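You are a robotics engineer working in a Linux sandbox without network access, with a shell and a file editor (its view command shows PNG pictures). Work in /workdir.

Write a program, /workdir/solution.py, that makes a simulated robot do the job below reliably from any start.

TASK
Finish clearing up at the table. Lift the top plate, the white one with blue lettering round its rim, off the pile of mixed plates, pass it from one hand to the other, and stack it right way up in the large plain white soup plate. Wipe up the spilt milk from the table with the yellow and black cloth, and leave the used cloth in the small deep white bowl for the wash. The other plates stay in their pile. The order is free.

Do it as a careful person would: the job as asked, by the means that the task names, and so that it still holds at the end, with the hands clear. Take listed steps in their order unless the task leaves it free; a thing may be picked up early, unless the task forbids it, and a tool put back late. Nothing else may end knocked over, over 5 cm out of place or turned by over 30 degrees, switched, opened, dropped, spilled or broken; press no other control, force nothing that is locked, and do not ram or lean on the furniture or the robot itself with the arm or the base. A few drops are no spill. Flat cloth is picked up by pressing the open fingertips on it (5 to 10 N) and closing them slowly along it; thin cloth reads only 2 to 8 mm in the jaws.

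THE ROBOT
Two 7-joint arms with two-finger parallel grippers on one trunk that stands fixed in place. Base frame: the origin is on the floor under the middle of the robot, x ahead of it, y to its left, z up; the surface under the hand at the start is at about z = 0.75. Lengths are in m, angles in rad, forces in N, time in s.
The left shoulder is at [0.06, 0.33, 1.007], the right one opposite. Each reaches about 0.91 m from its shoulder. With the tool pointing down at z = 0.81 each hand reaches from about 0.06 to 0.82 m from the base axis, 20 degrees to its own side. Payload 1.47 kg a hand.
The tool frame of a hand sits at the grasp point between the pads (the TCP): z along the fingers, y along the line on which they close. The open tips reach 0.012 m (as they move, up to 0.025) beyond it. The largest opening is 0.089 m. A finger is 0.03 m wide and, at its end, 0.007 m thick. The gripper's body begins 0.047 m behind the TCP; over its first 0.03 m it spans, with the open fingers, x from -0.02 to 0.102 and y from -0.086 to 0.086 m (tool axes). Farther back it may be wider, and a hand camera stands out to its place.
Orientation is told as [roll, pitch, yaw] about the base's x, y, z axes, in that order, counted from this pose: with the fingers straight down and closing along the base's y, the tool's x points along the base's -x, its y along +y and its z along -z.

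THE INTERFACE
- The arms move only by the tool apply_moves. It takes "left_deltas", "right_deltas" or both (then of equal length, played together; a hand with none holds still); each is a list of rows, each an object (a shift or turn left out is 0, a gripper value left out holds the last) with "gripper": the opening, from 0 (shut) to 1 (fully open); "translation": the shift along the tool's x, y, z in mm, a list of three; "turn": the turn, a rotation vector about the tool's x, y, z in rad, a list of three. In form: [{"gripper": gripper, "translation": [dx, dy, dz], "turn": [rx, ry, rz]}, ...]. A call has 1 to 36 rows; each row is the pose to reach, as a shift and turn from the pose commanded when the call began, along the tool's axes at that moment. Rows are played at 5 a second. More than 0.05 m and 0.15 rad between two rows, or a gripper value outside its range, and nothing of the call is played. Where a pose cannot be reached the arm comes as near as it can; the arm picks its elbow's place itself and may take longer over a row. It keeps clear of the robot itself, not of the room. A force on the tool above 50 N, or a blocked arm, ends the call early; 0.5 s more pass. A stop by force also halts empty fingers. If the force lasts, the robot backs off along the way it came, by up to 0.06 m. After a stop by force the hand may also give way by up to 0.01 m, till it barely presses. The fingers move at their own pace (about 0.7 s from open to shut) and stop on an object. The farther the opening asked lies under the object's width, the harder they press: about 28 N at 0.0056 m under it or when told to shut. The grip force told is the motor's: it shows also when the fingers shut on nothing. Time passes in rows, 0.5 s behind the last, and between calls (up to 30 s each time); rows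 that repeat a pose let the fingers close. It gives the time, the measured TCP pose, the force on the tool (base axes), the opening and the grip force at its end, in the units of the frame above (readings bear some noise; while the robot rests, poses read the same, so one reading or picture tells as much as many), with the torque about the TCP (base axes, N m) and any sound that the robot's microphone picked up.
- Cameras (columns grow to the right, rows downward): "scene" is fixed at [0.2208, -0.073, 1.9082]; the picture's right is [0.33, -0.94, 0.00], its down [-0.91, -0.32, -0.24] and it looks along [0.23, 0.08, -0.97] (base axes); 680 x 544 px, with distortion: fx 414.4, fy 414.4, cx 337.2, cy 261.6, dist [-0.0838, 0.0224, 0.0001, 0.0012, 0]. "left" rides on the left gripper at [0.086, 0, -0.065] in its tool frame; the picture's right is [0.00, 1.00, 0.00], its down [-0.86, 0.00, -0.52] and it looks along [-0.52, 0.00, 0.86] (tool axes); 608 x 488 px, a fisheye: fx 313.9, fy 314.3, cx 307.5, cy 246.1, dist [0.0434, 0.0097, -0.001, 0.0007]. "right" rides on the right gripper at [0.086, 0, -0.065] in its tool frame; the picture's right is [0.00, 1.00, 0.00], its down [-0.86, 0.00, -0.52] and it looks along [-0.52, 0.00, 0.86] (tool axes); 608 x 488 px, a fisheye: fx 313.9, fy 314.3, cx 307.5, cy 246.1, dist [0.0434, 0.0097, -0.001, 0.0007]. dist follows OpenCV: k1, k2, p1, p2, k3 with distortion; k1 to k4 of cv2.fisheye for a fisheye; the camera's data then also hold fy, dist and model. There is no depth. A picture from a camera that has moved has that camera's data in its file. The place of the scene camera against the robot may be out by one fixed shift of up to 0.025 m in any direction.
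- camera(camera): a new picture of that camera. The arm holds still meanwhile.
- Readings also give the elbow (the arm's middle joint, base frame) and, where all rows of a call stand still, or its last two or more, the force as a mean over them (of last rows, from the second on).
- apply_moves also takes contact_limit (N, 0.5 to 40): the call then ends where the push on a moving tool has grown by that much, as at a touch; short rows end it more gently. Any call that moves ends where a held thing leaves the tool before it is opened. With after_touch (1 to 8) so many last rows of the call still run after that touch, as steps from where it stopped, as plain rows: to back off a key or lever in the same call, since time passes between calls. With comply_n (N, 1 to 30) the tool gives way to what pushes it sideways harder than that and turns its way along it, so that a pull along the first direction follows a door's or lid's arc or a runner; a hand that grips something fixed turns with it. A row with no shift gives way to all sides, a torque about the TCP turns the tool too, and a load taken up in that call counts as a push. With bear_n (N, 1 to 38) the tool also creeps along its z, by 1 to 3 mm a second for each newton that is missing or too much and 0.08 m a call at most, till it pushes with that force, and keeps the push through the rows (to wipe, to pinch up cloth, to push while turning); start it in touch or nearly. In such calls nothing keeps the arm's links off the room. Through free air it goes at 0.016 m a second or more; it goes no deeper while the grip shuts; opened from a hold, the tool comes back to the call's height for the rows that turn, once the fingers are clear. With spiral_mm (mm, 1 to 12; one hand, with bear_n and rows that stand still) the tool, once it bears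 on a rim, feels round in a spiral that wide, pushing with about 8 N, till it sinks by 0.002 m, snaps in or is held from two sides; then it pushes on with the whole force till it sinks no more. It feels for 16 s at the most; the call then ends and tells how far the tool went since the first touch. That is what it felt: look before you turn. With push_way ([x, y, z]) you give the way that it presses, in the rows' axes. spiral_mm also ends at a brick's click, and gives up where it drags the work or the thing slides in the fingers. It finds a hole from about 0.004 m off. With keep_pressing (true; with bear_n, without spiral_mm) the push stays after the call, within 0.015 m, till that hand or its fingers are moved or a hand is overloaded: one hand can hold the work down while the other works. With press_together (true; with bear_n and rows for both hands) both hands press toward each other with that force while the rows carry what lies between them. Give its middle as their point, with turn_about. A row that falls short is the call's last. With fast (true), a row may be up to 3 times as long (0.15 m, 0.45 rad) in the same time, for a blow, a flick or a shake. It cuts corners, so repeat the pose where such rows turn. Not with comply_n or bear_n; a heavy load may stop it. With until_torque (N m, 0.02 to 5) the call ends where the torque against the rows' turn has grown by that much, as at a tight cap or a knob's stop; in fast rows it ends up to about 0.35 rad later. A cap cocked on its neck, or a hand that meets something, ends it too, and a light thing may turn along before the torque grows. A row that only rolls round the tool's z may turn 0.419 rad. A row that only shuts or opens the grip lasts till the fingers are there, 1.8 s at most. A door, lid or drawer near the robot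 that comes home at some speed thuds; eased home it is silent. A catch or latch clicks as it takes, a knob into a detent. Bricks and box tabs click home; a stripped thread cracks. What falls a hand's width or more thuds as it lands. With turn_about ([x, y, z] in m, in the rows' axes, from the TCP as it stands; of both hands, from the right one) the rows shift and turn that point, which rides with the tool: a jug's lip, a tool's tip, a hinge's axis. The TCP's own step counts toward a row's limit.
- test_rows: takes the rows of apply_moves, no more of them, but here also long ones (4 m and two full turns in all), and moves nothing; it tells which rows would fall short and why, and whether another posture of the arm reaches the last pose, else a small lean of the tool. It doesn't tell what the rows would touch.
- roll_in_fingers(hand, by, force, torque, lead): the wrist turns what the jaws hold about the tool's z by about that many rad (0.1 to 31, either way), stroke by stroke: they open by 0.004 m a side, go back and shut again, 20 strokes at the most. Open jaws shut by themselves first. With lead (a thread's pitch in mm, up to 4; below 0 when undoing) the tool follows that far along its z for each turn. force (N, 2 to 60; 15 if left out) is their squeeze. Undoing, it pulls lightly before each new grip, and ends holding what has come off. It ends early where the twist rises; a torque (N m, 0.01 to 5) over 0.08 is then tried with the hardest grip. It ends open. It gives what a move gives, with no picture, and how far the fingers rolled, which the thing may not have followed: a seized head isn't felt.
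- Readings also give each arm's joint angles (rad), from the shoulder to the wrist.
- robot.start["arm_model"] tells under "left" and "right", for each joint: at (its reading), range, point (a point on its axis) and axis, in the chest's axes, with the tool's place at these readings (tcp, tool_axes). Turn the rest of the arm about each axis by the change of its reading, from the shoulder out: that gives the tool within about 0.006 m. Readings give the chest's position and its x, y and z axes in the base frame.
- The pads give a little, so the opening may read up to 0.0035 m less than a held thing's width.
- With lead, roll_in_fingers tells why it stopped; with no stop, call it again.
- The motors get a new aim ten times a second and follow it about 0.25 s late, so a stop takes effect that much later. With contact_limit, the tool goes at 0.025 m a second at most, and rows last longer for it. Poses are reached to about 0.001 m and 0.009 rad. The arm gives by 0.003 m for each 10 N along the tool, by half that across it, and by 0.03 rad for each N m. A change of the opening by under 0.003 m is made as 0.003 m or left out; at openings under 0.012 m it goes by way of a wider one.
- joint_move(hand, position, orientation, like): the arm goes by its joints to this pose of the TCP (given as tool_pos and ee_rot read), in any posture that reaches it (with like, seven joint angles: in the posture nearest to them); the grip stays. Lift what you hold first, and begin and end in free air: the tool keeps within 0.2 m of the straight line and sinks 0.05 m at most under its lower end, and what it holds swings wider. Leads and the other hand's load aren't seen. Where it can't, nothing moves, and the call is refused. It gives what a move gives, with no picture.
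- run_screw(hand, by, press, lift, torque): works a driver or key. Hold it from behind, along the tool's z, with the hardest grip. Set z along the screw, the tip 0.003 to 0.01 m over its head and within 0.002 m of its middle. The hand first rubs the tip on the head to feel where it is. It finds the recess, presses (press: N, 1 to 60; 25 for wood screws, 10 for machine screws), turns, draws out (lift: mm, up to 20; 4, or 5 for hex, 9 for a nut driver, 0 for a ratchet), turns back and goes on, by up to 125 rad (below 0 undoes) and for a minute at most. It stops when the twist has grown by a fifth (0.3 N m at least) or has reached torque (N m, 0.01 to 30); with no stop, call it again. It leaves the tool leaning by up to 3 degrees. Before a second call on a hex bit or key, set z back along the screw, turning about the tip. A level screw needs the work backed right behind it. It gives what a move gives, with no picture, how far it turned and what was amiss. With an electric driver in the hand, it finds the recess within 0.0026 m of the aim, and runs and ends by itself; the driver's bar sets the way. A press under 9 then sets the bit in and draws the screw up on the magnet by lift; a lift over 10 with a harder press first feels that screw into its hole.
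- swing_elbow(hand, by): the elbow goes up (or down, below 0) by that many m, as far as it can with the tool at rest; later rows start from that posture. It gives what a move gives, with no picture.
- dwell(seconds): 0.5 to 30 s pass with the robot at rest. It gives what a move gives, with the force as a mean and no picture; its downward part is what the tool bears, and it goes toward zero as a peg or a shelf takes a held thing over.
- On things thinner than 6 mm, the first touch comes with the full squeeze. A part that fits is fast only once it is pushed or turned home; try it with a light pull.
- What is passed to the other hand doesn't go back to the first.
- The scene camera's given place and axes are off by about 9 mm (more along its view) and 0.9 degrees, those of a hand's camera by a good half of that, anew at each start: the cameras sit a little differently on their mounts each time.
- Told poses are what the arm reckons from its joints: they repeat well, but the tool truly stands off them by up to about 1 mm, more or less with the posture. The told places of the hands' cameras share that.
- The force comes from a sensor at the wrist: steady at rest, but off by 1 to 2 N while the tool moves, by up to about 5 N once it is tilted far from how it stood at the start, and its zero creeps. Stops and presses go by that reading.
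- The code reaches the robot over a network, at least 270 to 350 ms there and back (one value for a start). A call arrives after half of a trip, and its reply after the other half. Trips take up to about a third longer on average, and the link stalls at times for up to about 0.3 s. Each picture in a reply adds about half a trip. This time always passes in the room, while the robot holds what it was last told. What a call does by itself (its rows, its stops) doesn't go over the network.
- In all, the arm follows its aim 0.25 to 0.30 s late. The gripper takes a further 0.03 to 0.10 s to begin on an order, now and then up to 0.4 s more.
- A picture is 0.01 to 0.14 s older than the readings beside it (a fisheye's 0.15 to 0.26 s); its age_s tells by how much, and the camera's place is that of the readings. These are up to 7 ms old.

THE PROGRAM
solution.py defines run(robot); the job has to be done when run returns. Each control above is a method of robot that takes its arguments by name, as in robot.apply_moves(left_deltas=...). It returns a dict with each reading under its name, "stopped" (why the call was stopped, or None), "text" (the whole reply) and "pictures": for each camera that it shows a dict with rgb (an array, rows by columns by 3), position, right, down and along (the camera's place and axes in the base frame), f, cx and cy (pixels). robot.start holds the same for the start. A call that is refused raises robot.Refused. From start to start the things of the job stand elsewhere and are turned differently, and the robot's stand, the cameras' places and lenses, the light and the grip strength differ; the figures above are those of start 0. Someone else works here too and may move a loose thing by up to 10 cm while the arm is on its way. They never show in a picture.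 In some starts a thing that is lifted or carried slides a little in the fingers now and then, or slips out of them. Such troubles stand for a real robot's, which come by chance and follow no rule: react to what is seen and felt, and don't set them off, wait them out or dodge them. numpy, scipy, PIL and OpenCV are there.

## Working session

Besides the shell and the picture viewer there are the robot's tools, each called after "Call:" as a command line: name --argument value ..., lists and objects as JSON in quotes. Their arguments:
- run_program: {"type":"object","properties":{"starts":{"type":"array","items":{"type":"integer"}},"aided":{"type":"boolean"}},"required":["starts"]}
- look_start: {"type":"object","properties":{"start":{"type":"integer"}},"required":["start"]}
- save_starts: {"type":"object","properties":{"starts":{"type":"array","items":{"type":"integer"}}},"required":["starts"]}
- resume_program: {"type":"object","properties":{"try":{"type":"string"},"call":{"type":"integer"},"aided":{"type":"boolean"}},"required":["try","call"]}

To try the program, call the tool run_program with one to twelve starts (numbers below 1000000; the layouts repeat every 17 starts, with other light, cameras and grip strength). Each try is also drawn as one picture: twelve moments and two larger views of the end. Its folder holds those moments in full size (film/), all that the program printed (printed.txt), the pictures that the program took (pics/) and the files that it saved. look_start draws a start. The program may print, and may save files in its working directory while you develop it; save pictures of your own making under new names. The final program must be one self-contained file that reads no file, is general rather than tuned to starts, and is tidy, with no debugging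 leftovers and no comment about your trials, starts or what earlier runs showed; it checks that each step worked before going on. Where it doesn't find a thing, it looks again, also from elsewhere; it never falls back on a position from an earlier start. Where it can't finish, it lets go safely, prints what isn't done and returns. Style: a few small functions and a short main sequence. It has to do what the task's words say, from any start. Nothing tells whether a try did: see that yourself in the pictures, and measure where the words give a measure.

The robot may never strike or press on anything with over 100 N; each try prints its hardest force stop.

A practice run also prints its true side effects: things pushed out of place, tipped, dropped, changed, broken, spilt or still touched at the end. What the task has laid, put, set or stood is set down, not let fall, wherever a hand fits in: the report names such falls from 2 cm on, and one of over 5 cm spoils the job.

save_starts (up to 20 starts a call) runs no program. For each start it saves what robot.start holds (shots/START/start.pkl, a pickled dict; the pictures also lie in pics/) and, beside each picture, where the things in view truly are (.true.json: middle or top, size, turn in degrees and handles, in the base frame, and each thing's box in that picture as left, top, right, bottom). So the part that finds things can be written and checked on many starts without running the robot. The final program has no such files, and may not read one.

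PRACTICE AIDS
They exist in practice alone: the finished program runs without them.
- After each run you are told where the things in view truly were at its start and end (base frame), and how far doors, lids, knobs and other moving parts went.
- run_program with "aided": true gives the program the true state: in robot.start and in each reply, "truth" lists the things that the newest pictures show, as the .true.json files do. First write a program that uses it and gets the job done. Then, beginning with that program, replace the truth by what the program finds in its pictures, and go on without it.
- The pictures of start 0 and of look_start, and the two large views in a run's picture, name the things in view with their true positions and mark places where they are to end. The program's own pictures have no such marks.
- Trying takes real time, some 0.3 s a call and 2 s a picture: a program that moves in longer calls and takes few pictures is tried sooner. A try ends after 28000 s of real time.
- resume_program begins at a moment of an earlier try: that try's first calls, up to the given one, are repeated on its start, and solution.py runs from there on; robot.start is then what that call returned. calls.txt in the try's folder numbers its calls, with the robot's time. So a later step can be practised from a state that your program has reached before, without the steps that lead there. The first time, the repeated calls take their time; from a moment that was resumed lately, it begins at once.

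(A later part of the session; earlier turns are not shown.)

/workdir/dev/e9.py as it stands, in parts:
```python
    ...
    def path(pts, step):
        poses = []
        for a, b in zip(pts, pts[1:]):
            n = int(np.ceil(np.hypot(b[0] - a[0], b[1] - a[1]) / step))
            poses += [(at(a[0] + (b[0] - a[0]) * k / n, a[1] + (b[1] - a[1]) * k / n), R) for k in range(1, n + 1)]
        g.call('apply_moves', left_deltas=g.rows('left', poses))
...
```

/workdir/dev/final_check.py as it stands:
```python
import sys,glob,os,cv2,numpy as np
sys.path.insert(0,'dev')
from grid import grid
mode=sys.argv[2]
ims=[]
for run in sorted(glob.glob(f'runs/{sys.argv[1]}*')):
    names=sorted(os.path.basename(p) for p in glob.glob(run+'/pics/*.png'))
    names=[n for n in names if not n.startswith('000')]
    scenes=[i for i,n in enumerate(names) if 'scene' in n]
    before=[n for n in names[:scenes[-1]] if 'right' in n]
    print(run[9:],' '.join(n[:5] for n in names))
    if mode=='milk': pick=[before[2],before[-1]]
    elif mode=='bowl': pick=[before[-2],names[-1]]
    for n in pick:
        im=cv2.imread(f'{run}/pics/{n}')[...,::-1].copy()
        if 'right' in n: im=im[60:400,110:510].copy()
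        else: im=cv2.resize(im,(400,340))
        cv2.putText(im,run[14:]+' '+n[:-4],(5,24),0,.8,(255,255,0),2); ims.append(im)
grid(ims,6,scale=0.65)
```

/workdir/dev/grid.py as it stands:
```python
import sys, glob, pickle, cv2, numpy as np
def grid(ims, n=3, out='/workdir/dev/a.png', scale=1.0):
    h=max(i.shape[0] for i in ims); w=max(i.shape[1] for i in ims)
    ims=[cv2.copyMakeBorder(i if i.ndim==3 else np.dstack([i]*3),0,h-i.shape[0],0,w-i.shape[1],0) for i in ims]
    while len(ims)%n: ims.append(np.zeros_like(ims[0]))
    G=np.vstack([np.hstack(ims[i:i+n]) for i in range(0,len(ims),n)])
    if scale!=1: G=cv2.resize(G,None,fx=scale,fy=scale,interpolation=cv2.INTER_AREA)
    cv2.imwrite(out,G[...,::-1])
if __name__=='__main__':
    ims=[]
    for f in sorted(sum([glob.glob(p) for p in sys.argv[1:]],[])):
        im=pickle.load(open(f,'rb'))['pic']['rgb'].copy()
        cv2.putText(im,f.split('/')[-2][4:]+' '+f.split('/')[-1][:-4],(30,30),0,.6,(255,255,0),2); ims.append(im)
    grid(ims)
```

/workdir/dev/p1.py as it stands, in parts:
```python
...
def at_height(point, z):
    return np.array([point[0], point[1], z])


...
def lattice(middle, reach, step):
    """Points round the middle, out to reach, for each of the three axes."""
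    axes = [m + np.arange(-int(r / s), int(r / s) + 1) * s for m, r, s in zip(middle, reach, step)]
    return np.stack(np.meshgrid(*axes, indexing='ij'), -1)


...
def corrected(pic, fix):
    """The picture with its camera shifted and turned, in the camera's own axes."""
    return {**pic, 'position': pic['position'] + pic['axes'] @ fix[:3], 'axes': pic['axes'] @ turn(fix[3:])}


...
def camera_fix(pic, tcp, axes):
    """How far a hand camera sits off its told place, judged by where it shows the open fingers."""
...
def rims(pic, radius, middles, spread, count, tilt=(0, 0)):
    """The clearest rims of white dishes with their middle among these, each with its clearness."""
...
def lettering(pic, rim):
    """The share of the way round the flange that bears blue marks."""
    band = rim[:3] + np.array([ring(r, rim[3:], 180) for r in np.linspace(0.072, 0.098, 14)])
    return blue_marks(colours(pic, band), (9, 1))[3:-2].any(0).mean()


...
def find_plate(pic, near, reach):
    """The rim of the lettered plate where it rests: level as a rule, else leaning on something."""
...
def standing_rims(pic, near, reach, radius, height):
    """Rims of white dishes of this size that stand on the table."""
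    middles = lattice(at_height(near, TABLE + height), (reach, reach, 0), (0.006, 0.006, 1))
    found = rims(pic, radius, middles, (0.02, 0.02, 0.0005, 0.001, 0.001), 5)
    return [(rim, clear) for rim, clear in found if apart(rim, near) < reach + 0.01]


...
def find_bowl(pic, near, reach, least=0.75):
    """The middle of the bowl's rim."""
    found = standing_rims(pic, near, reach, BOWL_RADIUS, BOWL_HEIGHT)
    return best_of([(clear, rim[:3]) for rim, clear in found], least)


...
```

View /workdir/dev/a.png

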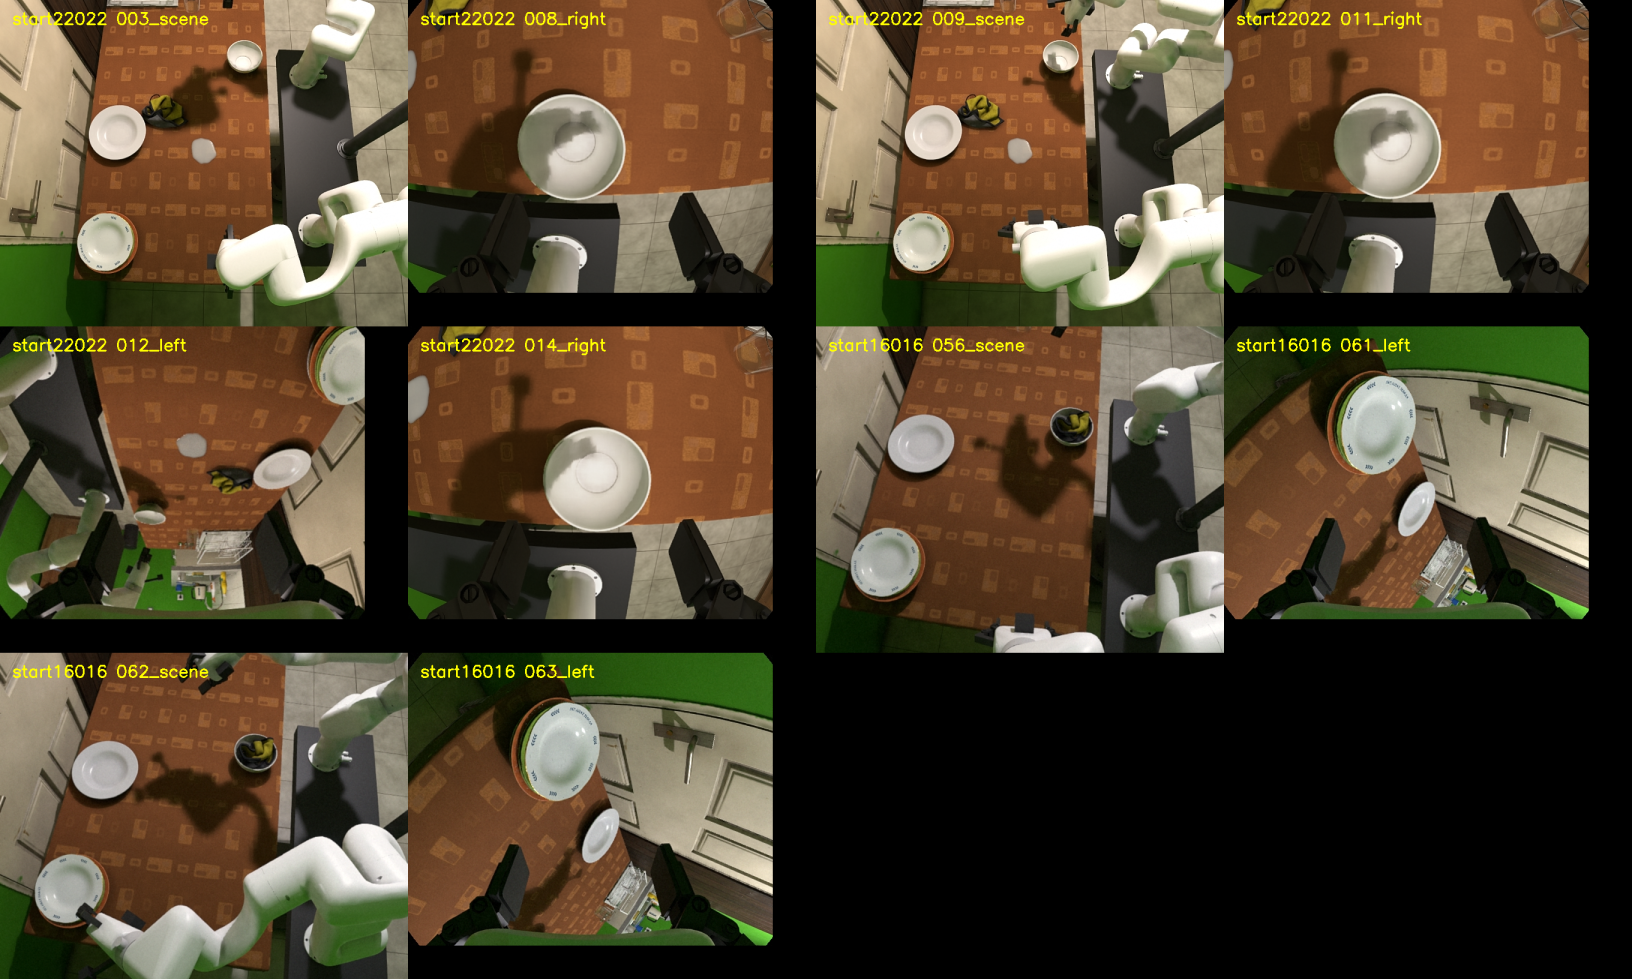

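```bash
cd /workdir; cat > dev/replay.py <<'EOF'
import sys,json,cv2,numpy as np
sys.path.insert(0,'/workdir')
import importlib
S=importlib.import_module('solution')
def load(path):
    d=json.load(open(path[:-4]+'.json'))
    pic={k:(np.array(v) if isinstance(v,list) else v) for k,v in d.items()}
    pic['rgb']=cv2.GaussianBlur(cv2.imread(path)[...,::-1].astype(np.float32),(0,0),0.8)
    pic['axes']=np.array([pic['right'],pic['down'],pic['along']]).T
    return pic
def tool(pic):
    # camera axes in tool frame
    a=np.arctan2(0.5164,0.8563)
    C=np.array([[0,1,0],[-np.cos(a),0,-np.sin(a)],[-np.sin(a),0,np.cos(a)]]).T
    axes=pic['axes']@C.T
    return pic['position']-axes@np.array([0.086,0,-0.065]),axes
def fixed(path):
    pic=load(path); tcp,axes=tool(pic)
    fix,q=S.camera_fix(pic,tcp,axes)
    return S.corrected(pic,fix),fix,q
if __name__=='__main__':
    np.set_printoptions(precision=4,suppress=True)
    for n in ('008','011','014'):
        pic,fix,q=fixed(f'runs/024_start22022/pics/{n}_right.png')
        print(n,fix,q)
        for rim,clear in S.standing_rims(pic,np.array([0.327,-0.378,0.8]),0.25,S.BOWL_RADIUS,S.BOWL_HEIGHT): print('  ',rim,clear)
    for n in ('061','063'):
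        pic,fix,q=fixed(f'runs/024_start16016/pics/{n}_left.png')
        print(n,fix,q)
        sc=load('runs/024_start16016/pics/056_scene.png' if n=='061' else 'runs/024_start16016/pics/062_scene.png')
        near=S.find_plate(sc,*S.AREA); print(' scene',near)
        middles = S.lattice(S.at_height(near, S.TABLE + 0.08), (.25, .25, 0.046), (0.008, 0.008, 0.015))
        for rim,clear in S.rims(pic, S.PLATE_RADIUS, middles, (0.02, 0.02, 0.02, 0.03, 0.03), 10): print('  ',rim,clear,S.lettering(pic,rim))
        print('  ->',S.find_plate(pic,near,.25))
EOF
python dev/replay.py
```

```text
008 [-0.0072 -0.0047  0.001   0.0001 -0.0002 -0.0042] 0.5526315789473685
   [ 0.3307 -0.377   0.8198  0.0001  0.0004] 1.0
   [ 0.2819 -0.4142  0.8169 -0.     -0.    ] 0.2833333333333333
   [ 0.1901 -0.4653  0.817  -0.     -0.    ] 0.23333333333333334
   [ 0.1456 -0.3634  0.817  -0.     -0.    ] 0.16666666666666666
   [ 0.1895 -0.5085  0.817  -0.     -0.    ] 0.26666666666666666
011 [-0.0106 -0.011  -0.0111  0.      0.0001  0.0041] 0.32894736842105265
   [ 0.3413 -0.3703  0.8177  0.0002  0.0001] 0.5083333333333333
   [ 0.1918 -0.4673  0.8171 -0.      0.    ] 0.23333333333333334
   [ 0.1481 -0.3561  0.817  -0.     -0.    ] 0.2
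   [ 0.2872 -0.4073  0.8169 -0.     -0.    ] 0.3
014 [-0.0067 -0.0051  0.0014  0.      0.      0.0013] 0.5526315789473685
   [ 0.3313 -0.3774  0.8199 -0.0001  0.0005] 0.95
   [ 0.2942 -0.382   0.8167  0.      0.    ] 0.35
   [ 0.1479 -0.3178  0.8169  0.      0.    ] 0.20833333333333334
   [ 0.1482 -0.3625  0.817   0.      0.    ] 0.175
   [ 0.3427 -0.3631  0.8169  0.     -0.    ] 0.24166666666666667
061 [ 0.0023 -0.0065 -0.0121  0.      0.0001  0.0042] 0.9605263157894737
 scene [ 0.8431  0.2963  0.876  -0.0035 -0.003 ]
   [ 0.8299  0.2905  0.8336 -0.0254 -0.044 ] 0.9666666666666667 0.43333333333333335
   [ 0.8404  0.2669  0.8115 -0.0501 -0.0533] 0.7083333333333334 0.26666666666666666
   [ 0.8378  0.2716  0.8251  0.0619 -0.0491] 0.7166666666666667 0.31666666666666665
   [ 0.8146  0.3093  0.8463 -0.0682 -0.0656] 0.8916666666666667 0.28888888888888886
   [0.8037 0.0499 0.8777 0.0822 0.0088] 0.725 0.0
   [0.8592 0.2694 0.8176 0.0158 0.0734] 0.5666666666666667 0.3055555555555556
   [ 0.95    0.1187  0.7983 -0.0436 -0.0014] 0.45 0.011111111111111112
   [ 1.0733  0.1893  0.8605 -0.0284  0.0093] 0.35833333333333334 0.0
   [ 0.7768  0.0277  0.8672  0.0614 -0.0277] 0.7166666666666667 0.0
   [ 0.8411  0.284   0.8262 -0.011  -0.0175] 0.775 0.42777777777777776
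  -> [ 0.8299  0.2905  0.8336 -0.0254 -0.044 ]
063 [ 0.0023 -0.0065 -0.0121  0.      0.0002  0.0048] 0.9210526315789473
 scene [0.843  0.2962 0.8766 0.0043 0.0013]
   [ 0.8298  0.2898  0.8332 -0.0291 -0.0437] 0.975 0.42777777777777776
   [ 0.8397  0.2676  0.8128 -0.051  -0.0441] 0.7166666666666667 0.26666666666666666
   [ 0.8382  0.2707  0.8255  0.0699 -0.0396] 0.725 0.3055555555555556
   [ 0.8146  0.3084  0.8457 -0.071  -0.0664] 0.9 0.2833333333333333
   [0.8045 0.049  0.8754 0.0619 0.0278] 0.7 0.005555555555555556
   [ 0.9277  0.1359  0.8167 -0.0185  0.0096] 0.4666666666666667 0.0
   [0.86   0.2677 0.8165 0.0177 0.0724] 0.5666666666666667 0.29444444444444445
   [0.8175 0.3311 0.8807 0.0873 0.1023] 0.6 0.18333333333333332
   [ 1.077   0.186   0.8581 -0.0274  0.0055] 0.3416666666666667 0.022222222222222223
   [ 1.043   0.2025  0.8707 -0.0322 -0.0267] 0.3 0.016666666666666666
  -> [ 0.8298  0.2898  0.8332 -0.0291 -0.0437]
```

```bash
cd /workdir; cat > dev/replay2.py <<'EOF'
from replay import *
np.set_printoptions(precision=4,suppress=True)
sc=load('runs/024_start22022/pics/003_scene.png')
near=S.find_bowl(sc,*S.AREA); print('scene bowl',near)
for n in ('008','011','014'):
    pic=load(f'runs/024_start22022/pics/{n}_right.png')
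    print(n,'no fix')
    for rim,clear in S.standing_rims(pic,near,0.25,S.BOWL_RADIUS,S.BOWL_HEIGHT)[:2]: print('  ',rim,clear)
for n in ('008','011','014','017','018','020','023','052','055'):
    print(n,fixed(f'runs/024_start22022/pics/{n}_right.png')[1:])
for n in ('056','062'):
    sc=load(f'runs/024_start16016/pics/{n}_scene.png')
    print(n)
    for rim,clear in S.standing_rims(sc,*S.AREA,S.SOUP_RADIUS,S.SOUP_HEIGHT): print('  ',rim,clear,S.lettering(sc,rim))
EOF
PYTHONPATH=dev python dev/replay2.py
```

```text
Traceback (most recent call last):
  File "/workdir/dev/replay2.py", line 1, in <module>
    from replay import *
  File "/workdir/dev/replay.py", line 1, in <module>
    import sys,json,cv2,numpy as np
ModuleNotFoundError: No module named 'cv2'
```

```bash
cd /workdir; python dev/replay2.py
```

```text
scene bowl [ 0.3263 -0.4135  0.8172]
008 no fix
   [ 0.3266 -0.384   0.82    0.0002  0.0004] 0.7
   [ 0.2773 -0.4212  0.817  -0.     -0.    ] 0.26666666666666666
011 no fix
   [ 0.3264 -0.3838  0.8202  0.0002  0.0004] 0.75
   [ 0.2748 -0.42    0.8169 -0.     -0.    ] 0.2833333333333333
014 no fix
   [ 0.3269 -0.384   0.8201 -0.      0.0004] 0.65
   [ 0.2941 -0.396   0.817  -0.     -0.    ] 0.24166666666666667
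008 (array([-0.0072, -0.0047,  0.001 ,  0.0001, -0.0002, -0.0042]), np.float64(0.5526315789473685))
011 (array([-0.0106, -0.011 , -0.0111,  0.    ,  0.0001,  0.0041]), np.float64(0.32894736842105265))
014 (array([-0.0067, -0.0051,  0.0014,  0.    ,  0.    ,  0.0013]), np.float64(0.5526315789473685))
017 (array([-0.0046, -0.0036,  0.0056,  0.0001, -0.0001, -0.0026]), np.float64(0.881578947368421))
018 (array([-0.0046, -0.0036,  0.0056,  0.    , -0.0001, -0.0021]), np.float64(0.881578947368421))
020 (array([-0.0046, -0.0036,  0.0057,  0.0001, -0.0001, -0.0017]), np.float64(0.9736842105263158))
023 (array([-0.0046, -0.0036,  0.0055,  0.    , -0.0001, -0.0019]), np.float64(0.9473684210526315))
052 (array([-0.0026, -0.0029,  0.0088,  0.0001, -0.    ,  0.0006]), np.float64(0.5789473684210527))
055 (array([-0.0046, -0.0036,  0.0051,  0.    , -0.0001, -0.0022]), np.float64(0.8947368421052632))
056
   [ 0.8665 -0.142   0.7873 -0.0003 -0.0002] 0.55 0.0
   [0.8769 0.2757 0.7869 0.0001 0.0002] 0.5666666666666667 0.14444444444444443
   [ 0.0881  0.2671  0.787   0.     -0.    ] 0.48333333333333334 0.0
   [ 0.2386 -0.262   0.787  -0.     -0.    ] 0.4 0.0
   [ 0.0778 -0.0083  0.787   0.      0.    ] 0.4166666666666667 0.0
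062
   [ 0.8665 -0.1421  0.7873 -0.0003 -0.0002] 0.55 0.0
   [ 0.875   0.2898  0.7868 -0.0001  0.0002] 0.525 0.15
   [ 0.104   0.1272  0.787  -0.      0.    ] 0.35 0.0
   [ 0.3978  0.3175  0.787   0.     -0.    ] 0.4166666666666667 0.0
   [ 0.2598  0.1231  0.787  -0.      0.    ] 0.35833333333333334 0.0
```

Call:
run_program --starts '[73519,148207,260944,315778,402361,487650,553912,618429,704183,799306,865541,932874]'

```text
start 73519: the program ran to its end; ended at 209 s after 87 calls; force stops 0; side effects: none; picture: runs/025_start73519/film.png
truly, at the start (base frame, m): lettered plate middle [0.832, 0.237, 0.821], turned -90.0 degrees; large soup plate middle [0.84, -0.19, 0.769], turned 160.0 degrees; microfibre cloth middle [0.665, -0.287, 0.768], its own corners [[0.556, -0.254, 0.755], [0.665, -0.29, 0.753], [0.713, -0.327, 0.753], [0.667, -0.29, 0.791]], 31% lying open; cereal bowl middle [0.31, -0.465, 0.784], turned -173.0 degrees; flowered plate middle [0.831, 0.236, 0.813], turned -78.0 degrees; ribbed plate middle [0.83, 0.237, 0.806], turned -115.0 degrees; ribbed plate middle [0.829, 0.238, 0.8], turned -50.0 degrees; plastic plate middle [0.83, 0.239, 0.794], turned -90.0 degrees; glazed plate middle [0.831, 0.238, 0.784], turned -15.0 degrees; glazed plate middle [0.831, 0.238, 0.775], turned -70.0 degrees; small soup plate middle [0.832, 0.237, 0.766], turned -90.0 degrees
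truly, at the end (base frame, m): lettered plate middle [0.834, -0.195, 0.776], turned -112.0 degrees; large soup plate middle [0.84, -0.19, 0.769], turned 160.0 degrees; microfibre cloth middle [0.314, -0.466, 0.791], its own corners [[0.248, -0.427, 0.836], [0.313, -0.467, 0.781], [0.323, -0.516, 0.789], [0.311, -0.454, 0.824]], 18% lying open; cereal bowl middle [0.31, -0.465, 0.784], turned -173.0 degrees; room door middle [1.068, -0.154, 1.002], turned to 0.0 degrees (shut 0.0, open 85.0); flowered plate middle [0.833, 0.236, 0.813], turned -79.0 degrees; door handle middle [1.068, 0.131, 1.03], turned to -0.0 degrees (shut 0.0, open 40.0); ribbed plate middle [0.832, 0.237, 0.806], turned -115.0 degrees; ribbed plate middle [0.831, 0.238, 0.8], turned -50.0 degrees; plastic plate middle [0.83, 0.239, 0.794], turned -90.0 degrees; glazed plate middle [0.831, 0.238, 0.784], turned -15.0 degrees; glazed plate middle [0.831, 0.238, 0.775], turned -70.0 degrees; small soup plate middle [0.832, 0.237, 0.766], turned -90.0 degrees
truly, parts that move: room door turns from 0 (shut) to 85 (open) degrees: 0 at the start, 0 to 0 on the way, 0 at the end; door handle turns from 0 (shut) to 40 (open) degrees: -0 at the start, -0 to -0 on the way, -0 at the end
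All done.

start 148207: the program ran to its end; ended at 212 s after 89 calls; force stops 0; side effects: none; picture: runs/025_start148207/film.png
truly, at the start (base frame, m): lettered plate middle [0.832, 0.437, 0.821], turned -90.0 degrees; large soup plate middle [0.84, 0.01, 0.769], turned 160.0 degrees; microfibre cloth middle [0.665, -0.087, 0.768], its own corners [[0.556, -0.054, 0.755], [0.665, -0.09, 0.753], [0.713, -0.127, 0.753], [0.667, -0.09, 0.791]], 31% lying open; cereal bowl middle [0.455, -0.288, 0.784], turned -132.0 degrees; hanging loop middle [0.704, -0.155, 0.753]
truly, at the end (base frame, m): lettered plate middle [0.839, 0.007, 0.776], turned -113.0 degrees; large soup plate middle [0.84, 0.01, 0.769], turned 160.0 degrees; microfibre cloth middle [0.459, -0.289, 0.791], its own corners [[0.398, -0.243, 0.835], [0.456, -0.286, 0.781], [0.474, -0.334, 0.783], [0.456, -0.278, 0.826]], 18% lying open; cereal bowl middle [0.455, -0.288, 0.784], turned -132.0 degrees; room door middle [1.068, 0.046, 1.002], turned to 0.0 degrees (shut 0.0, open 85.0); flowered plate middle [0.834, 0.436, 0.813], turned -79.0 degrees; ribbed plate middle [0.833, 0.437, 0.806], turned -115.0 degrees; ribbed plate middle [0.832, 0.438, 0.8], turned -50.0 degrees; door handle middle [1.068, 0.331, 1.03], turned to -0.0 degrees (shut 0.0, open 40.0); plastic plate middle [0.831, 0.439, 0.794], turned -90.0 degrees; glazed plate middle [0.831, 0.438, 0.784], turned -15.0 degrees; glazed plate middle [0.831, 0.438, 0.775], turned -70.0 degrees; small soup plate middle [0.832, 0.437, 0.766], turned -90.0 degrees
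truly, parts that move: room door turns from 0 (shut) to 85 (open) degrees: 0 at the start, 0 to 0 on the way, 0 at the end; door handle turns from 0 (shut) to 40 (open) degrees: -0 at the start, -0 to -0 on the way, -0 at the end
All done.

start 260944: the program ran to its end; ended at 201 s after 86 calls; force stops 0; side effects: none; picture: runs/025_start260944/film.png
truly, at the start (base frame, m): lettered plate middle [0.832, 0.237, 0.821], turned -90.0 degrees; large soup plate middle [0.84, -0.19, 0.769], turned 160.0 degrees; microfibre cloth middle [0.665, -0.287, 0.768], its own corners [[0.556, -0.254, 0.755], [0.665, -0.29, 0.753], [0.713, -0.327, 0.753], [0.667, -0.29, 0.791]], 31% lying open; cereal bowl middle [0.31, -0.465, 0.784], turned -173.0 degrees; hanging loop middle [0.704, -0.355, 0.753]
truly, at the end (base frame, m): lettered plate middle [0.838, -0.193, 0.776], turned -110.0 degrees; large soup plate middle [0.84, -0.19, 0.769], turned 160.0 degrees; microfibre cloth middle [0.311, -0.465, 0.791], its own corners [[0.254, -0.417, 0.837], [0.311, -0.459, 0.78], [0.312, -0.521, 0.785], [0.301, -0.455, 0.826]], 18% lying open; cereal bowl middle [0.31, -0.465, 0.784], turned -173.0 degrees; room door middle [1.068, -0.154, 1.002], turned to 0.0 degrees (shut 0.0, open 85.0); flowered plate middle [0.834, 0.236, 0.813], turned -78.0 degrees; door handle middle [1.068, 0.131, 1.03], turned to -0.0 degrees (shut 0.0, open 40.0); ribbed plate middle [0.833, 0.236, 0.806], turned -115.0 degrees; ribbed plate middle [0.832, 0.237, 0.8], turned -50.0 degrees; plastic plate middle [0.831, 0.238, 0.794], turned -90.0 degrees; glazed plate middle [0.831, 0.238, 0.784], turned -15.0 degrees; glazed plate middle [0.831, 0.238, 0.775],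 turned -70.0 degrees; small soup plate middle [0.832, 0.237, 0.766], turned -90.0 degrees
truly, parts that move: room door turns from 0 (shut) to 85 (open) degrees: 0 at the start, 0 to 0 on the way, 0 at the end; door handle turns from 0 (shut) to 40 (open) degrees: -0 at the start, -0 to -0 on the way, -0 at the end
All done.

start 315778: the program ran to its end; ended at 196 s after 85 calls; force stops 0; side effects: none; picture: runs/025_start315778/film.png
truly, at the start (base frame, m): lettered plate middle [0.832, 0.437, 0.821], turned -90.0 degrees; large soup plate middle [0.84, 0.01, 0.769], turned 160.0 degrees; microfibre cloth middle [0.665, -0.087, 0.768], its own corners [[0.556, -0.054, 0.755], [0.665, -0.09, 0.753], [0.713, -0.127, 0.753], [0.667, -0.09, 0.791]], 31% lying open; cereal bowl middle [0.377, -0.32, 0.784], turned -32.0 degrees; hanging loop middle [0.704, -0.155, 0.753]
truly, at the end (base frame, m): lettered plate middle [0.837, 0.006, 0.776], turned -112.0 degrees; large soup plate middle [0.84, 0.01, 0.769], turned 160.0 degrees; microfibre cloth middle [0.379, -0.321, 0.793], its own corners [[0.316, -0.278, 0.84], [0.379, -0.317, 0.789], [0.361, -0.368, 0.779], [0.379, -0.312, 0.831]], 18% lying open; cereal bowl middle [0.377, -0.32, 0.784], turned -32.0 degrees; room door middle [1.068, 0.046, 1.002], turned to 0.0 degrees (shut 0.0, open 85.0); flowered plate middle [0.832, 0.437, 0.813], turned -78.0 degrees; ribbed plate middle [0.831, 0.437, 0.806], turned -115.0 degrees; ribbed plate middle [0.83, 0.438, 0.8], turned -50.0 degrees; plastic plate middle [0.831, 0.439, 0.794], turned -90.0 degrees; door handle middle [1.068, 0.331, 1.03], turned to -0.0 degrees (shut 0.0, open 40.0); glazed plate middle [0.831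, 0.438, 0.784], turned -15.0 degrees; glazed plate middle [0.831, 0.438, 0.775], turned -70.0 degrees; small soup plate middle [0.832, 0.437, 0.766], turned -90.0 degrees
truly, parts that move: room door turns from 0 (shut) to 85 (open) degrees: 0 at the start, 0 to 0 on the way, 0 at the end; door handle turns from 0 (shut) to 40 (open) degrees: -0 at the start, -0 to -0 on the way, -0 at the end
All done.

start 402361: the program ran to its end; ended at 204 s after 87 calls; force stops 0; side effects: none; picture: runs/025_start402361/film.png
truly, at the start (base frame, m): lettered plate middle [0.832, 0.237, 0.821], turned -90.0 degrees; large soup plate middle [0.84, -0.19, 0.769], turned 160.0 degrees; microfibre cloth middle [0.665, -0.287, 0.768], its own corners [[0.556, -0.254, 0.755], [0.665, -0.29, 0.753], [0.713, -0.327, 0.753], [0.667, -0.29, 0.791]], 31% lying open; cereal bowl middle [0.374, -0.306, 0.784], turned -44.0 degrees; hanging loop middle [0.704, -0.355, 0.753]
truly, at the end (base frame, m): lettered plate middle [0.84, -0.197, 0.776], turned -111.0 degrees; large soup plate middle [0.84, -0.19, 0.769], turned 160.0 degrees; microfibre cloth middle [0.377, -0.305, 0.79], its own corners [[0.327, -0.249, 0.836], [0.373, -0.303, 0.781], [0.395, -0.361, 0.799], [0.372, -0.296, 0.824]], 18% lying open; cereal bowl middle [0.374, -0.306, 0.784], turned -44.0 degrees; room door middle [1.068, -0.154, 1.002], turned to 0.0 degrees (shut 0.0, open 85.0); door handle middle [1.068, 0.131, 1.03], turned to -0.0 degrees (shut 0.0, open 40.0); flowered plate middle [0.832, 0.236, 0.813], turned -78.0 degrees; ribbed plate middle [0.831, 0.237, 0.806], turned -115.0 degrees; ribbed plate middle [0.831, 0.238, 0.8], turned -50.0 degrees; plastic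 plate middle [0.83, 0.239, 0.794], turned -90.0 degrees; glazed plate middle [0.831, 0.238, 0.784], turned -15.0 degrees; glazed plate middle [0.831, 0.238, 0.775], turned -70.0 degrees; small soup plate middle [0.832, 0.237, 0.766], turned -90.0 degrees; hanging loop middle [0.378, -0.362, 0.793]
truly, parts that move: room door turns from 0 (shut) to 85 (open) degrees: 0 at the start, 0 to 0 on the way, 0 at the end; door handle turns from 0 (shut) to 40 (open) degrees: -0 at the start, -0 to -0 on the way, -0 at the end
All done.

start 487650: the program ran to its end; ended at 203 s after 85 calls; force stops 0; side effects: none; picture: runs/025_start487650/film.png
truly, at the start (base frame, m): lettered plate middle [0.832, 0.237, 0.821], turned -90.0 degrees; large soup plate middle [0.84, -0.19, 0.769], turned 160.0 degrees; microfibre cloth middle [0.665, -0.287, 0.768], its own corners [[0.556, -0.254, 0.755], [0.665, -0.29, 0.753], [0.713, -0.327, 0.753], [0.667, -0.29, 0.791]], 31% lying open; cereal bowl middle [0.374, -0.306, 0.784], turned -44.0 degrees; hanging loop middle [0.704, -0.355, 0.753]
truly, at the end (base frame, m): lettered plate middle [0.839, -0.192, 0.776], turned -112.0 degrees; large soup plate middle [0.84, -0.19, 0.769], turned 160.0 degrees; microfibre cloth middle [0.377, -0.306, 0.79], its own corners [[0.342, -0.244, 0.824], [0.372, -0.309, 0.781], [0.393, -0.365, 0.8], [0.376, -0.296, 0.824]], 19% lying open; cereal bowl middle [0.374, -0.306, 0.784], turned -44.0 degrees; room door middle [1.068, -0.154, 1.002], turned to 0.0 degrees (shut 0.0, open 85.0); flowered plate middle [0.833, 0.236, 0.813], turned -79.0 degrees; door handle middle [1.068, 0.131, 1.03], turned to -0.0 degrees (shut 0.0, open 40.0); ribbed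 plate middle [0.832, 0.237, 0.806], turned -115.0 degrees; ribbed plate middle [0.831, 0.237, 0.8], turned -50.0 degrees; plastic plate middle [0.831, 0.238, 0.794], turned -90.0 degrees; glazed plate middle [0.831, 0.238, 0.784], turned -15.0 degrees; glazed plate middle [0.831, 0.238, 0.775], turned -70.0 degrees; small soup plate middle [0.832, 0.237, 0.766], turned -90.0 degrees
truly, parts that move: room door turns from 0 (shut) to 85 (open) degrees: 0 at the start, 0 to 0 on the way, 0 at the end; door handle turns from 0 (shut) to 40 (open) degrees: -0 at the start, -0 to -0 on the way, -0 at the end
All done.

start 553912: the program ran to its end; ended at 204 s after 87 calls; force stops 0; side effects: none; picture: runs/025_start553912/film.png
truly, at the start (base frame, m): lettered plate middle [0.832, 0.437, 0.821], turned -90.0 degrees; large soup plate middle [0.84, 0.01, 0.769], turned 160.0 degrees; microfibre cloth middle [0.665, -0.087, 0.768], its own corners [[0.556, -0.054, 0.755], [0.665, -0.09, 0.753], [0.713, -0.127, 0.753], [0.667, -0.09, 0.791]], 31% lying open; cereal bowl middle [0.455, -0.288, 0.784], turned -132.0 degrees; hanging loop middle [0.704, -0.155, 0.753]
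truly, at the end (base frame, m): lettered plate middle [0.838, 0.002, 0.776], turned -113.0 degrees; large soup plate middle [0.84, 0.01, 0.769], turned 160.0 degrees; microfibre cloth middle [0.457, -0.287, 0.791], its own corners [[0.388, -0.248, 0.845], [0.453, -0.284, 0.785], [0.483, -0.339, 0.808], [0.455, -0.271, 0.826]], 19% lying open; cereal bowl middle [0.455, -0.288, 0.784], turned -132.0 degrees; room door middle [1.068, 0.046, 1.002], turned to 0.0 degrees (shut 0.0, open 85.0); flowered plate middle [0.835, 0.436, 0.813], turned -78.0 degrees; ribbed plate middle [0.834, 0.437, 0.806], turned -115.0 degrees; ribbed plate middle [0.833, 0.437, 0.8], turned -50.0 degrees; door handle middle [1.068, 0.331, 1.03], turned to -0.0 degrees (shut 0.0, open 40.0); plastic plate middle [0.832, 0.438, 0.794], turned -90.0 degrees; glazed plate middle [0.831, 0.438, 0.784], turned -15.0 degrees; glazed plate middle [0.831, 0.438, 0.775], turned -70.0 degrees; hanging loop middle [0.469, -0.346, 0.804]; small soup plate middle [0.832, 0.437, 0.766], turned -90.0 degrees
truly, parts that move: room door turns from 0 (shut) to 85 (open) degrees: 0 at the start, 0 to 0 on the way, 0 at the end; door handle turns from 0 (shut) to 40 (open) degrees: -0 at the start, -0 to -0 on the way, -0 at the end
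All done.

start 618429: the program ran to its end; ended at 215 s after 91 calls; force stops 0; side effects: none; picture: runs/025_start618429/film.png
truly, at the start (base frame, m): lettered plate middle [0.832, 0.437, 0.821], turned -90.0 degrees; large soup plate middle [0.84, 0.01, 0.769], turned 160.0 degrees; microfibre cloth middle [0.665, -0.087, 0.768], its own corners [[0.556, -0.054, 0.755], [0.665, -0.09, 0.753], [0.713, -0.127, 0.753], [0.667, -0.09, 0.791]], 31% lying open; cereal bowl middle [0.377, -0.32, 0.784], turned -32.0 degrees; hanging loop middle [0.704, -0.155, 0.753]
truly, at the end (base frame, m): lettered plate middle [0.84, 0.001, 0.776], turned -113.0 degrees; large soup plate middle [0.84, 0.01, 0.769], turned 160.0 degrees; microfibre cloth middle [0.378, -0.325, 0.792], its own corners [[0.315, -0.283, 0.836], [0.378, -0.322, 0.775], [0.376, -0.382, 0.79], [0.366, -0.315, 0.821]], 19% lying open; cereal bowl middle [0.376, -0.322, 0.784], turned -32.0 degrees; room door middle [1.068, 0.046, 1.002], turned to 0.0 degrees (shut 0.0, open 85.0); flowered plate middle [0.834, 0.436, 0.813], turned -78.0 degrees; ribbed plate middle [0.833, 0.437, 0.806], turned -115.0 degrees; ribbed plate middle [0.832, 0.438, 0.8], turned -50.0 degrees; door handle middle [1.068, 0.331, 1.03], turned to -0.0 degrees (shut 0.0, open 40.0); plastic plate middle [0.831, 0.439, 0.794], turned -90.0 degrees; glazed plate middle [0.831, 0.438, 0.784], turned -15.0 degrees; glazed plate middle [0.831, 0.438, 0.775], turned -70.0 degrees; small soup plate middle [0.832, 0.437, 0.766], turned -90.0 degrees
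truly, parts that move: room door turns from 0 (shut) to 85 (open) degrees: 0 at the start, 0 to 0 on the way, 0 at the end; door handle turns from 0 (shut) to 40 (open) degrees: -0 at the start, -0 to -0 on the way, -0 at the end
All done.

start 704183: the program ran to its end; ended at 212 s after 85 calls; force stops 0; side effects: none; picture: runs/025_start704183/film.png
truly, at the start (base frame, m): lettered plate middle [0.832, 0.337, 0.821], turned -90.0 degrees; large soup plate middle [0.84, -0.09, 0.769], turned 160.0 degrees; microfibre cloth middle [0.665, -0.187, 0.768], its own corners [[0.556, -0.154, 0.755], [0.665, -0.19, 0.753], [0.713, -0.227, 0.753], [0.667, -0.19, 0.791]], 31% lying open; cereal bowl middle [0.358, -0.274, 0.784], turned -175.0 degrees; hanging loop middle [0.704, -0.255, 0.753]
truly, at the end (base frame, m): lettered plate middle [0.841, -0.093, 0.776], turned -109.0 degrees; large soup plate middle [0.84, -0.09, 0.769], turned 160.0 degrees; microfibre cloth middle [0.357, -0.272, 0.79], its own corners [[0.305, -0.283, 0.782], [0.345, -0.267, 0.779], [0.388, -0.33, 0.804], [0.35, -0.254, 0.823]], 19% lying open; cereal bowl middle [0.358, -0.274, 0.784], turned -175.0 degrees; room door middle [1.068, -0.054, 1.002], turned to 0.0 degrees (shut 0.0, open 85.0); flowered plate middle [0.833, 0.336, 0.813], turned -78.0 degrees; ribbed plate middle [0.832, 0.337, 0.806], turned -115.0 degrees; door handle middle [1.068, 0.231, 1.03], turned to -0.0 degrees (shut 0.0, open 40.0); ribbed plate middle [0.831, 0.337, 0.8], turned -50.0 degrees; plastic plate middle [0.831, 0.339, 0.794], turned -90.0 degrees; glazed plate middle [0.831, 0.338, 0.784], turned -15.0 degrees; glazed plate middle [0.831, 0.338, 0.775],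 turned -70.0 degrees; small soup plate middle [0.832, 0.337, 0.766], turned -90.0 degrees
truly, parts that move: room door turns from 0 (shut) to 85 (open) degrees: 0 at the start, 0 to 0 on the way, 0 at the end; door handle turns from 0 (shut) to 40 (open) degrees: -0 at the start, -0 to -0 on the way, -0 at the end
All done.

start 799306: the program ran to its end; ended at 211 s after 89 calls; force stops 0; side effects: none; picture: runs/025_start799306/film.png
truly, at the start (base frame, m): lettered plate middle [0.832, 0.437, 0.821], turned -90.0 degrees; large soup plate middle [0.84, 0.01, 0.769], turned 160.0 degrees; microfibre cloth middle [0.665, -0.087, 0.768], its own corners [[0.556, -0.054, 0.755], [0.665, -0.09, 0.753], [0.713, -0.127, 0.753], [0.667, -0.09, 0.791]], 31% lying open; cereal bowl middle [0.331, -0.302, 0.784], turned -108.0 degrees; hanging loop middle [0.704, -0.155, 0.753]
truly, at the end (base frame, m): lettered plate middle [0.84, 0.007, 0.776], turned -114.0 degrees; large soup plate middle [0.84, 0.01, 0.769], turned 160.0 degrees; microfibre cloth middle [0.329, -0.299, 0.791], its own corners [[0.265, -0.255, 0.851], [0.321, -0.298, 0.777], [0.336, -0.355, 0.798], [0.324, -0.293, 0.823]], 19% lying open; cereal bowl middle [0.331, -0.302, 0.784], turned -108.0 degrees; room door middle [1.068, 0.046, 1.002], turned to 0.0 degrees (shut 0.0, open 85.0); flowered plate middle [0.834, 0.437, 0.813], turned -79.0 degrees; ribbed plate middle [0.833, 0.437, 0.806], turned -115.0 degrees; ribbed plate middle [0.832, 0.438, 0.8], turned -50.0 degrees; door handle middle [1.068, 0.331, 1.03], turned to -0.0 degrees (shut 0.0, open 40.0); plastic plate middle [0.831, 0.439, 0.794], turned -90.0 degrees; glazed plate middle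 [0.831, 0.438, 0.784], turned -15.0 degrees; glazed plate middle [0.831, 0.438, 0.775], turned -70.0 degrees; small soup plate middle [0.832, 0.437, 0.766], turned -90.0 degrees
truly, parts that move: room door turns from 0 (shut) to 85 (open) degrees: 0 at the start, 0 to 0 on the way, 0 at the end; door handle turns from 0 (shut) to 40 (open) degrees: -0 at the start, -0 to -0 on the way, -0 at the end
All done.

start 865541: the program ran to its end; ended at 213 s after 87 calls; force stops 0; side effects: none; picture: runs/025_start865541/film.png
truly, at the start (base frame, m): lettered plate middle [0.832, 0.437, 0.821], turned -90.0 degrees; large soup plate middle [0.84, 0.01, 0.769], turned 160.0 degrees; microfibre cloth middle [0.665, -0.087, 0.768], its own corners [[0.556, -0.054, 0.755], [0.665, -0.09, 0.753], [0.713, -0.127, 0.753], [0.667, -0.09, 0.791]], 31% lying open; cereal bowl middle [0.377, -0.32, 0.784], turned -32.0 degrees; hanging loop middle [0.704, -0.155, 0.753]
truly, at the end (base frame, m): lettered plate middle [0.839, 0.002, 0.776], turned -113.0 degrees; large soup plate middle [0.84, 0.01, 0.769], turned 160.0 degrees; microfibre cloth middle [0.379, -0.319, 0.791], its own corners [[0.318, -0.273, 0.84], [0.374, -0.32, 0.787], [0.415, -0.364, 0.791], [0.38, -0.302, 0.829]], 18% lying open; cereal bowl middle [0.377, -0.32, 0.784], turned -32.0 degrees; room door middle [1.068, 0.046, 1.002], turned to 0.0 degrees (shut 0.0, open 85.0); flowered plate middle [0.833, 0.436, 0.813], turned -78.0 degrees; ribbed plate middle [0.832, 0.437, 0.806], turned -115.0 degrees; ribbed plate middle [0.832, 0.438, 0.8], turned -50.0 degrees; door handle middle [1.068, 0.331, 1.03], turned to -0.0 degrees (shut 0.0, open 40.0); plastic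 plate middle [0.831, 0.439, 0.794], turned -90.0 degrees; glazed plate middle [0.831, 0.438, 0.784], turned -15.0 degrees; glazed plate middle [0.831, 0.438, 0.775], turned -70.0 degrees; small soup plate middle [0.832, 0.437, 0.766], turned -90.0 degrees
truly, parts that move: room door turns from 0 (shut) to 85 (open) degrees: 0 at the start, 0 to 0 on the way, 0 at the end; door handle turns from 0 (shut) to 40 (open) degrees: -0 at the start, -0 to -0 on the way, -0 at the end
All done.

start 932874: the program ran to its end; ended at 208 s after 86 calls; force stops 0; side effects: none; picture: runs/025_start932874/film.png
truly, at the start (base frame, m): lettered plate middle [0.832, 0.337, 0.821], turned -90.0 degrees; large soup plate middle [0.84, -0.09, 0.769], turned 160.0 degrees; microfibre cloth middle [0.665, -0.187, 0.768], its own corners [[0.556, -0.154, 0.755], [0.665, -0.19, 0.753], [0.713, -0.227, 0.753], [0.667, -0.19, 0.791]], 31% lying open; cereal bowl middle [0.378, -0.392, 0.784], turned -143.0 degrees; hanging loop middle [0.704, -0.255, 0.753]
truly, at the end (base frame, m): lettered plate middle [0.835, -0.094, 0.776], turned -111.0 degrees; large soup plate middle [0.84, -0.09, 0.769], turned 160.0 degrees; microfibre cloth middle [0.374, -0.39, 0.791], its own corners [[0.311, -0.345, 0.853], [0.364, -0.391, 0.78], [0.406, -0.443, 0.79], [0.368, -0.38, 0.824]], 19% lying open; cereal bowl middle [0.378, -0.392, 0.784], turned -143.0 degrees; room door middle [1.068, -0.054, 1.002], turned to 0.0 degrees (shut 0.0, open 85.0); flowered plate middle [0.833, 0.336, 0.813], turned -78.0 degrees; ribbed plate middle [0.832, 0.337, 0.806], turned -115.0 degrees; door handle middle [1.068, 0.231, 1.03], turned to -0.0 degrees (shut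 0.0, open 40.0); ribbed plate middle [0.831, 0.338, 0.8], turned -50.0 degrees; plastic plate middle [0.831, 0.339, 0.794], turned -90.0 degrees; glazed plate middle [0.831, 0.338, 0.784], turned -15.0 degrees; glazed plate middle [0.831, 0.338, 0.775], turned -70.0 degrees; small soup plate middle [0.832, 0.337, 0.766], turned -90.0 degrees
truly, parts that move: room door turns from 0 (shut) to 85 (open) degrees: 0 at the start, 0 to 0 on the way, 0 at the end; door handle turns from 0 (shut) to 40 (open) degrees: -0 at the start, -0 to -0 on the way, -0 at the end
All done.
```

```bash
cd /workdir; python dev/final_check.py 025 milk; cp dev/a.png dev/milk25.png; python dev/final_check.py 025 bowl >/dev/null; cp dev/a.png dev/bowl25.png; cat runs/02[45]*/printed.txt | sort | uniq -c; for d in runs/02[45]*; do cmp -s $d/solution.py solution.py || echo "differs $d"; done; grep -n "open(\|pickle\|truth\|import " solution.py
```

```text
start148207 003_s 008_r 011_s 013_l 016_r 017_r 019_r 022_r 029_l 040_l 043_l 045_l 052_r 054_r 061_s 066_l 069_r 071_l 073_l 087_r 101_r 102_l 108_l 115_l
start260944 003_s 007_s 009_r 012_r 013_r 015_r 018_r 025_l 036_l 039_l 041_l 048_r 051_r 057_s 062_l 064_r 067_l 069_l 082_r 097_r 098_l 104_l 111_l
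start315778 004_s 009_r 012_r 013_r 015_r 018_r 025_l 036_l 039_l 041_l 048_r 051_r 057_s 062_l 064_r 067_l 069_l 083_r 097_r 098_l 104_l 111_l
start402361 006_s 011_r 014_r 015_r 017_r 020_r 027_l 038_l 041_l 043_l 050_r 053_r 059_s 064_l 066_r 069_l 071_l 084_r 099_r 100_l 106_l 113_l
start487650 003_s 008_r 011_r 012_r 014_r 017_r 024_l 035_l 038_l 040_l 047_r 049_r 056_s 061_l 063_r 066_l 068_l 081_r 096_r 097_l 103_l 110_l
start553912 006_s 011_r 014_r 015_r 017_r 020_r 027_l 037_l 040_l 042_l 049_r 051_r 058_s 063_l 066_r 068_l 070_l 084_r 098_r 099_l 105_l 112_l
start618429 004_s 009_r 012_r 013_s 015_r 016_l 019_r 020_r 022_r 025_r 032_l 043_l 046_l 048_l 055_r 058_r 064_s 069_l 071_r 074_l 076_l 089_r 103_r 104_l 110_l 117_l
start704183 004_s 009_r 012_r 013_r 015_r 018_r 025_l 036_l 039_l 041_l 048_r 051_r 057_s 062_l 064_r 067_l 069_l 082_r 096_r 097_l 104_l 111_l
start73519 006_s 011_r 014_r 015_r 017_r 020_r 027_l 038_l 041_l 043_l 050_r 053_r 059_s 064_l 066_r 068_l 071_l 084_r 098_r 099_l 105_l 112_l
start799306 004_s 009_r 012_s 014_l 017_r 018_r 020_r 023_r 030_l 041_l 044_l 046_l 053_r 056_r 062_s 067_l 069_r 071_l 074_l 087_r 100_r 102_l 108_l 115_l
start865541 004_s 009_r 012_s 015_r 016_r 018_r 021_r 028_l 039_l 042_l 044_l 051_r 054_r 060_s 065_l 067_r 070_l 072_l 085_r 099_r 100_l 106_l 113_l
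start932874 005_s 010_r 013_r 014_r 016_r 019_r 026_l 037_l 040_l 042_l 049_r 052_r 058_s 063_l 065_r 068_l 070_l 083_r 098_r 099_l 105_l 112_l
     24 All done.
2:from itertools import chain
4:import cv2
5:import numpy as np
6:from scipy.spatial.transform import Rotation
```

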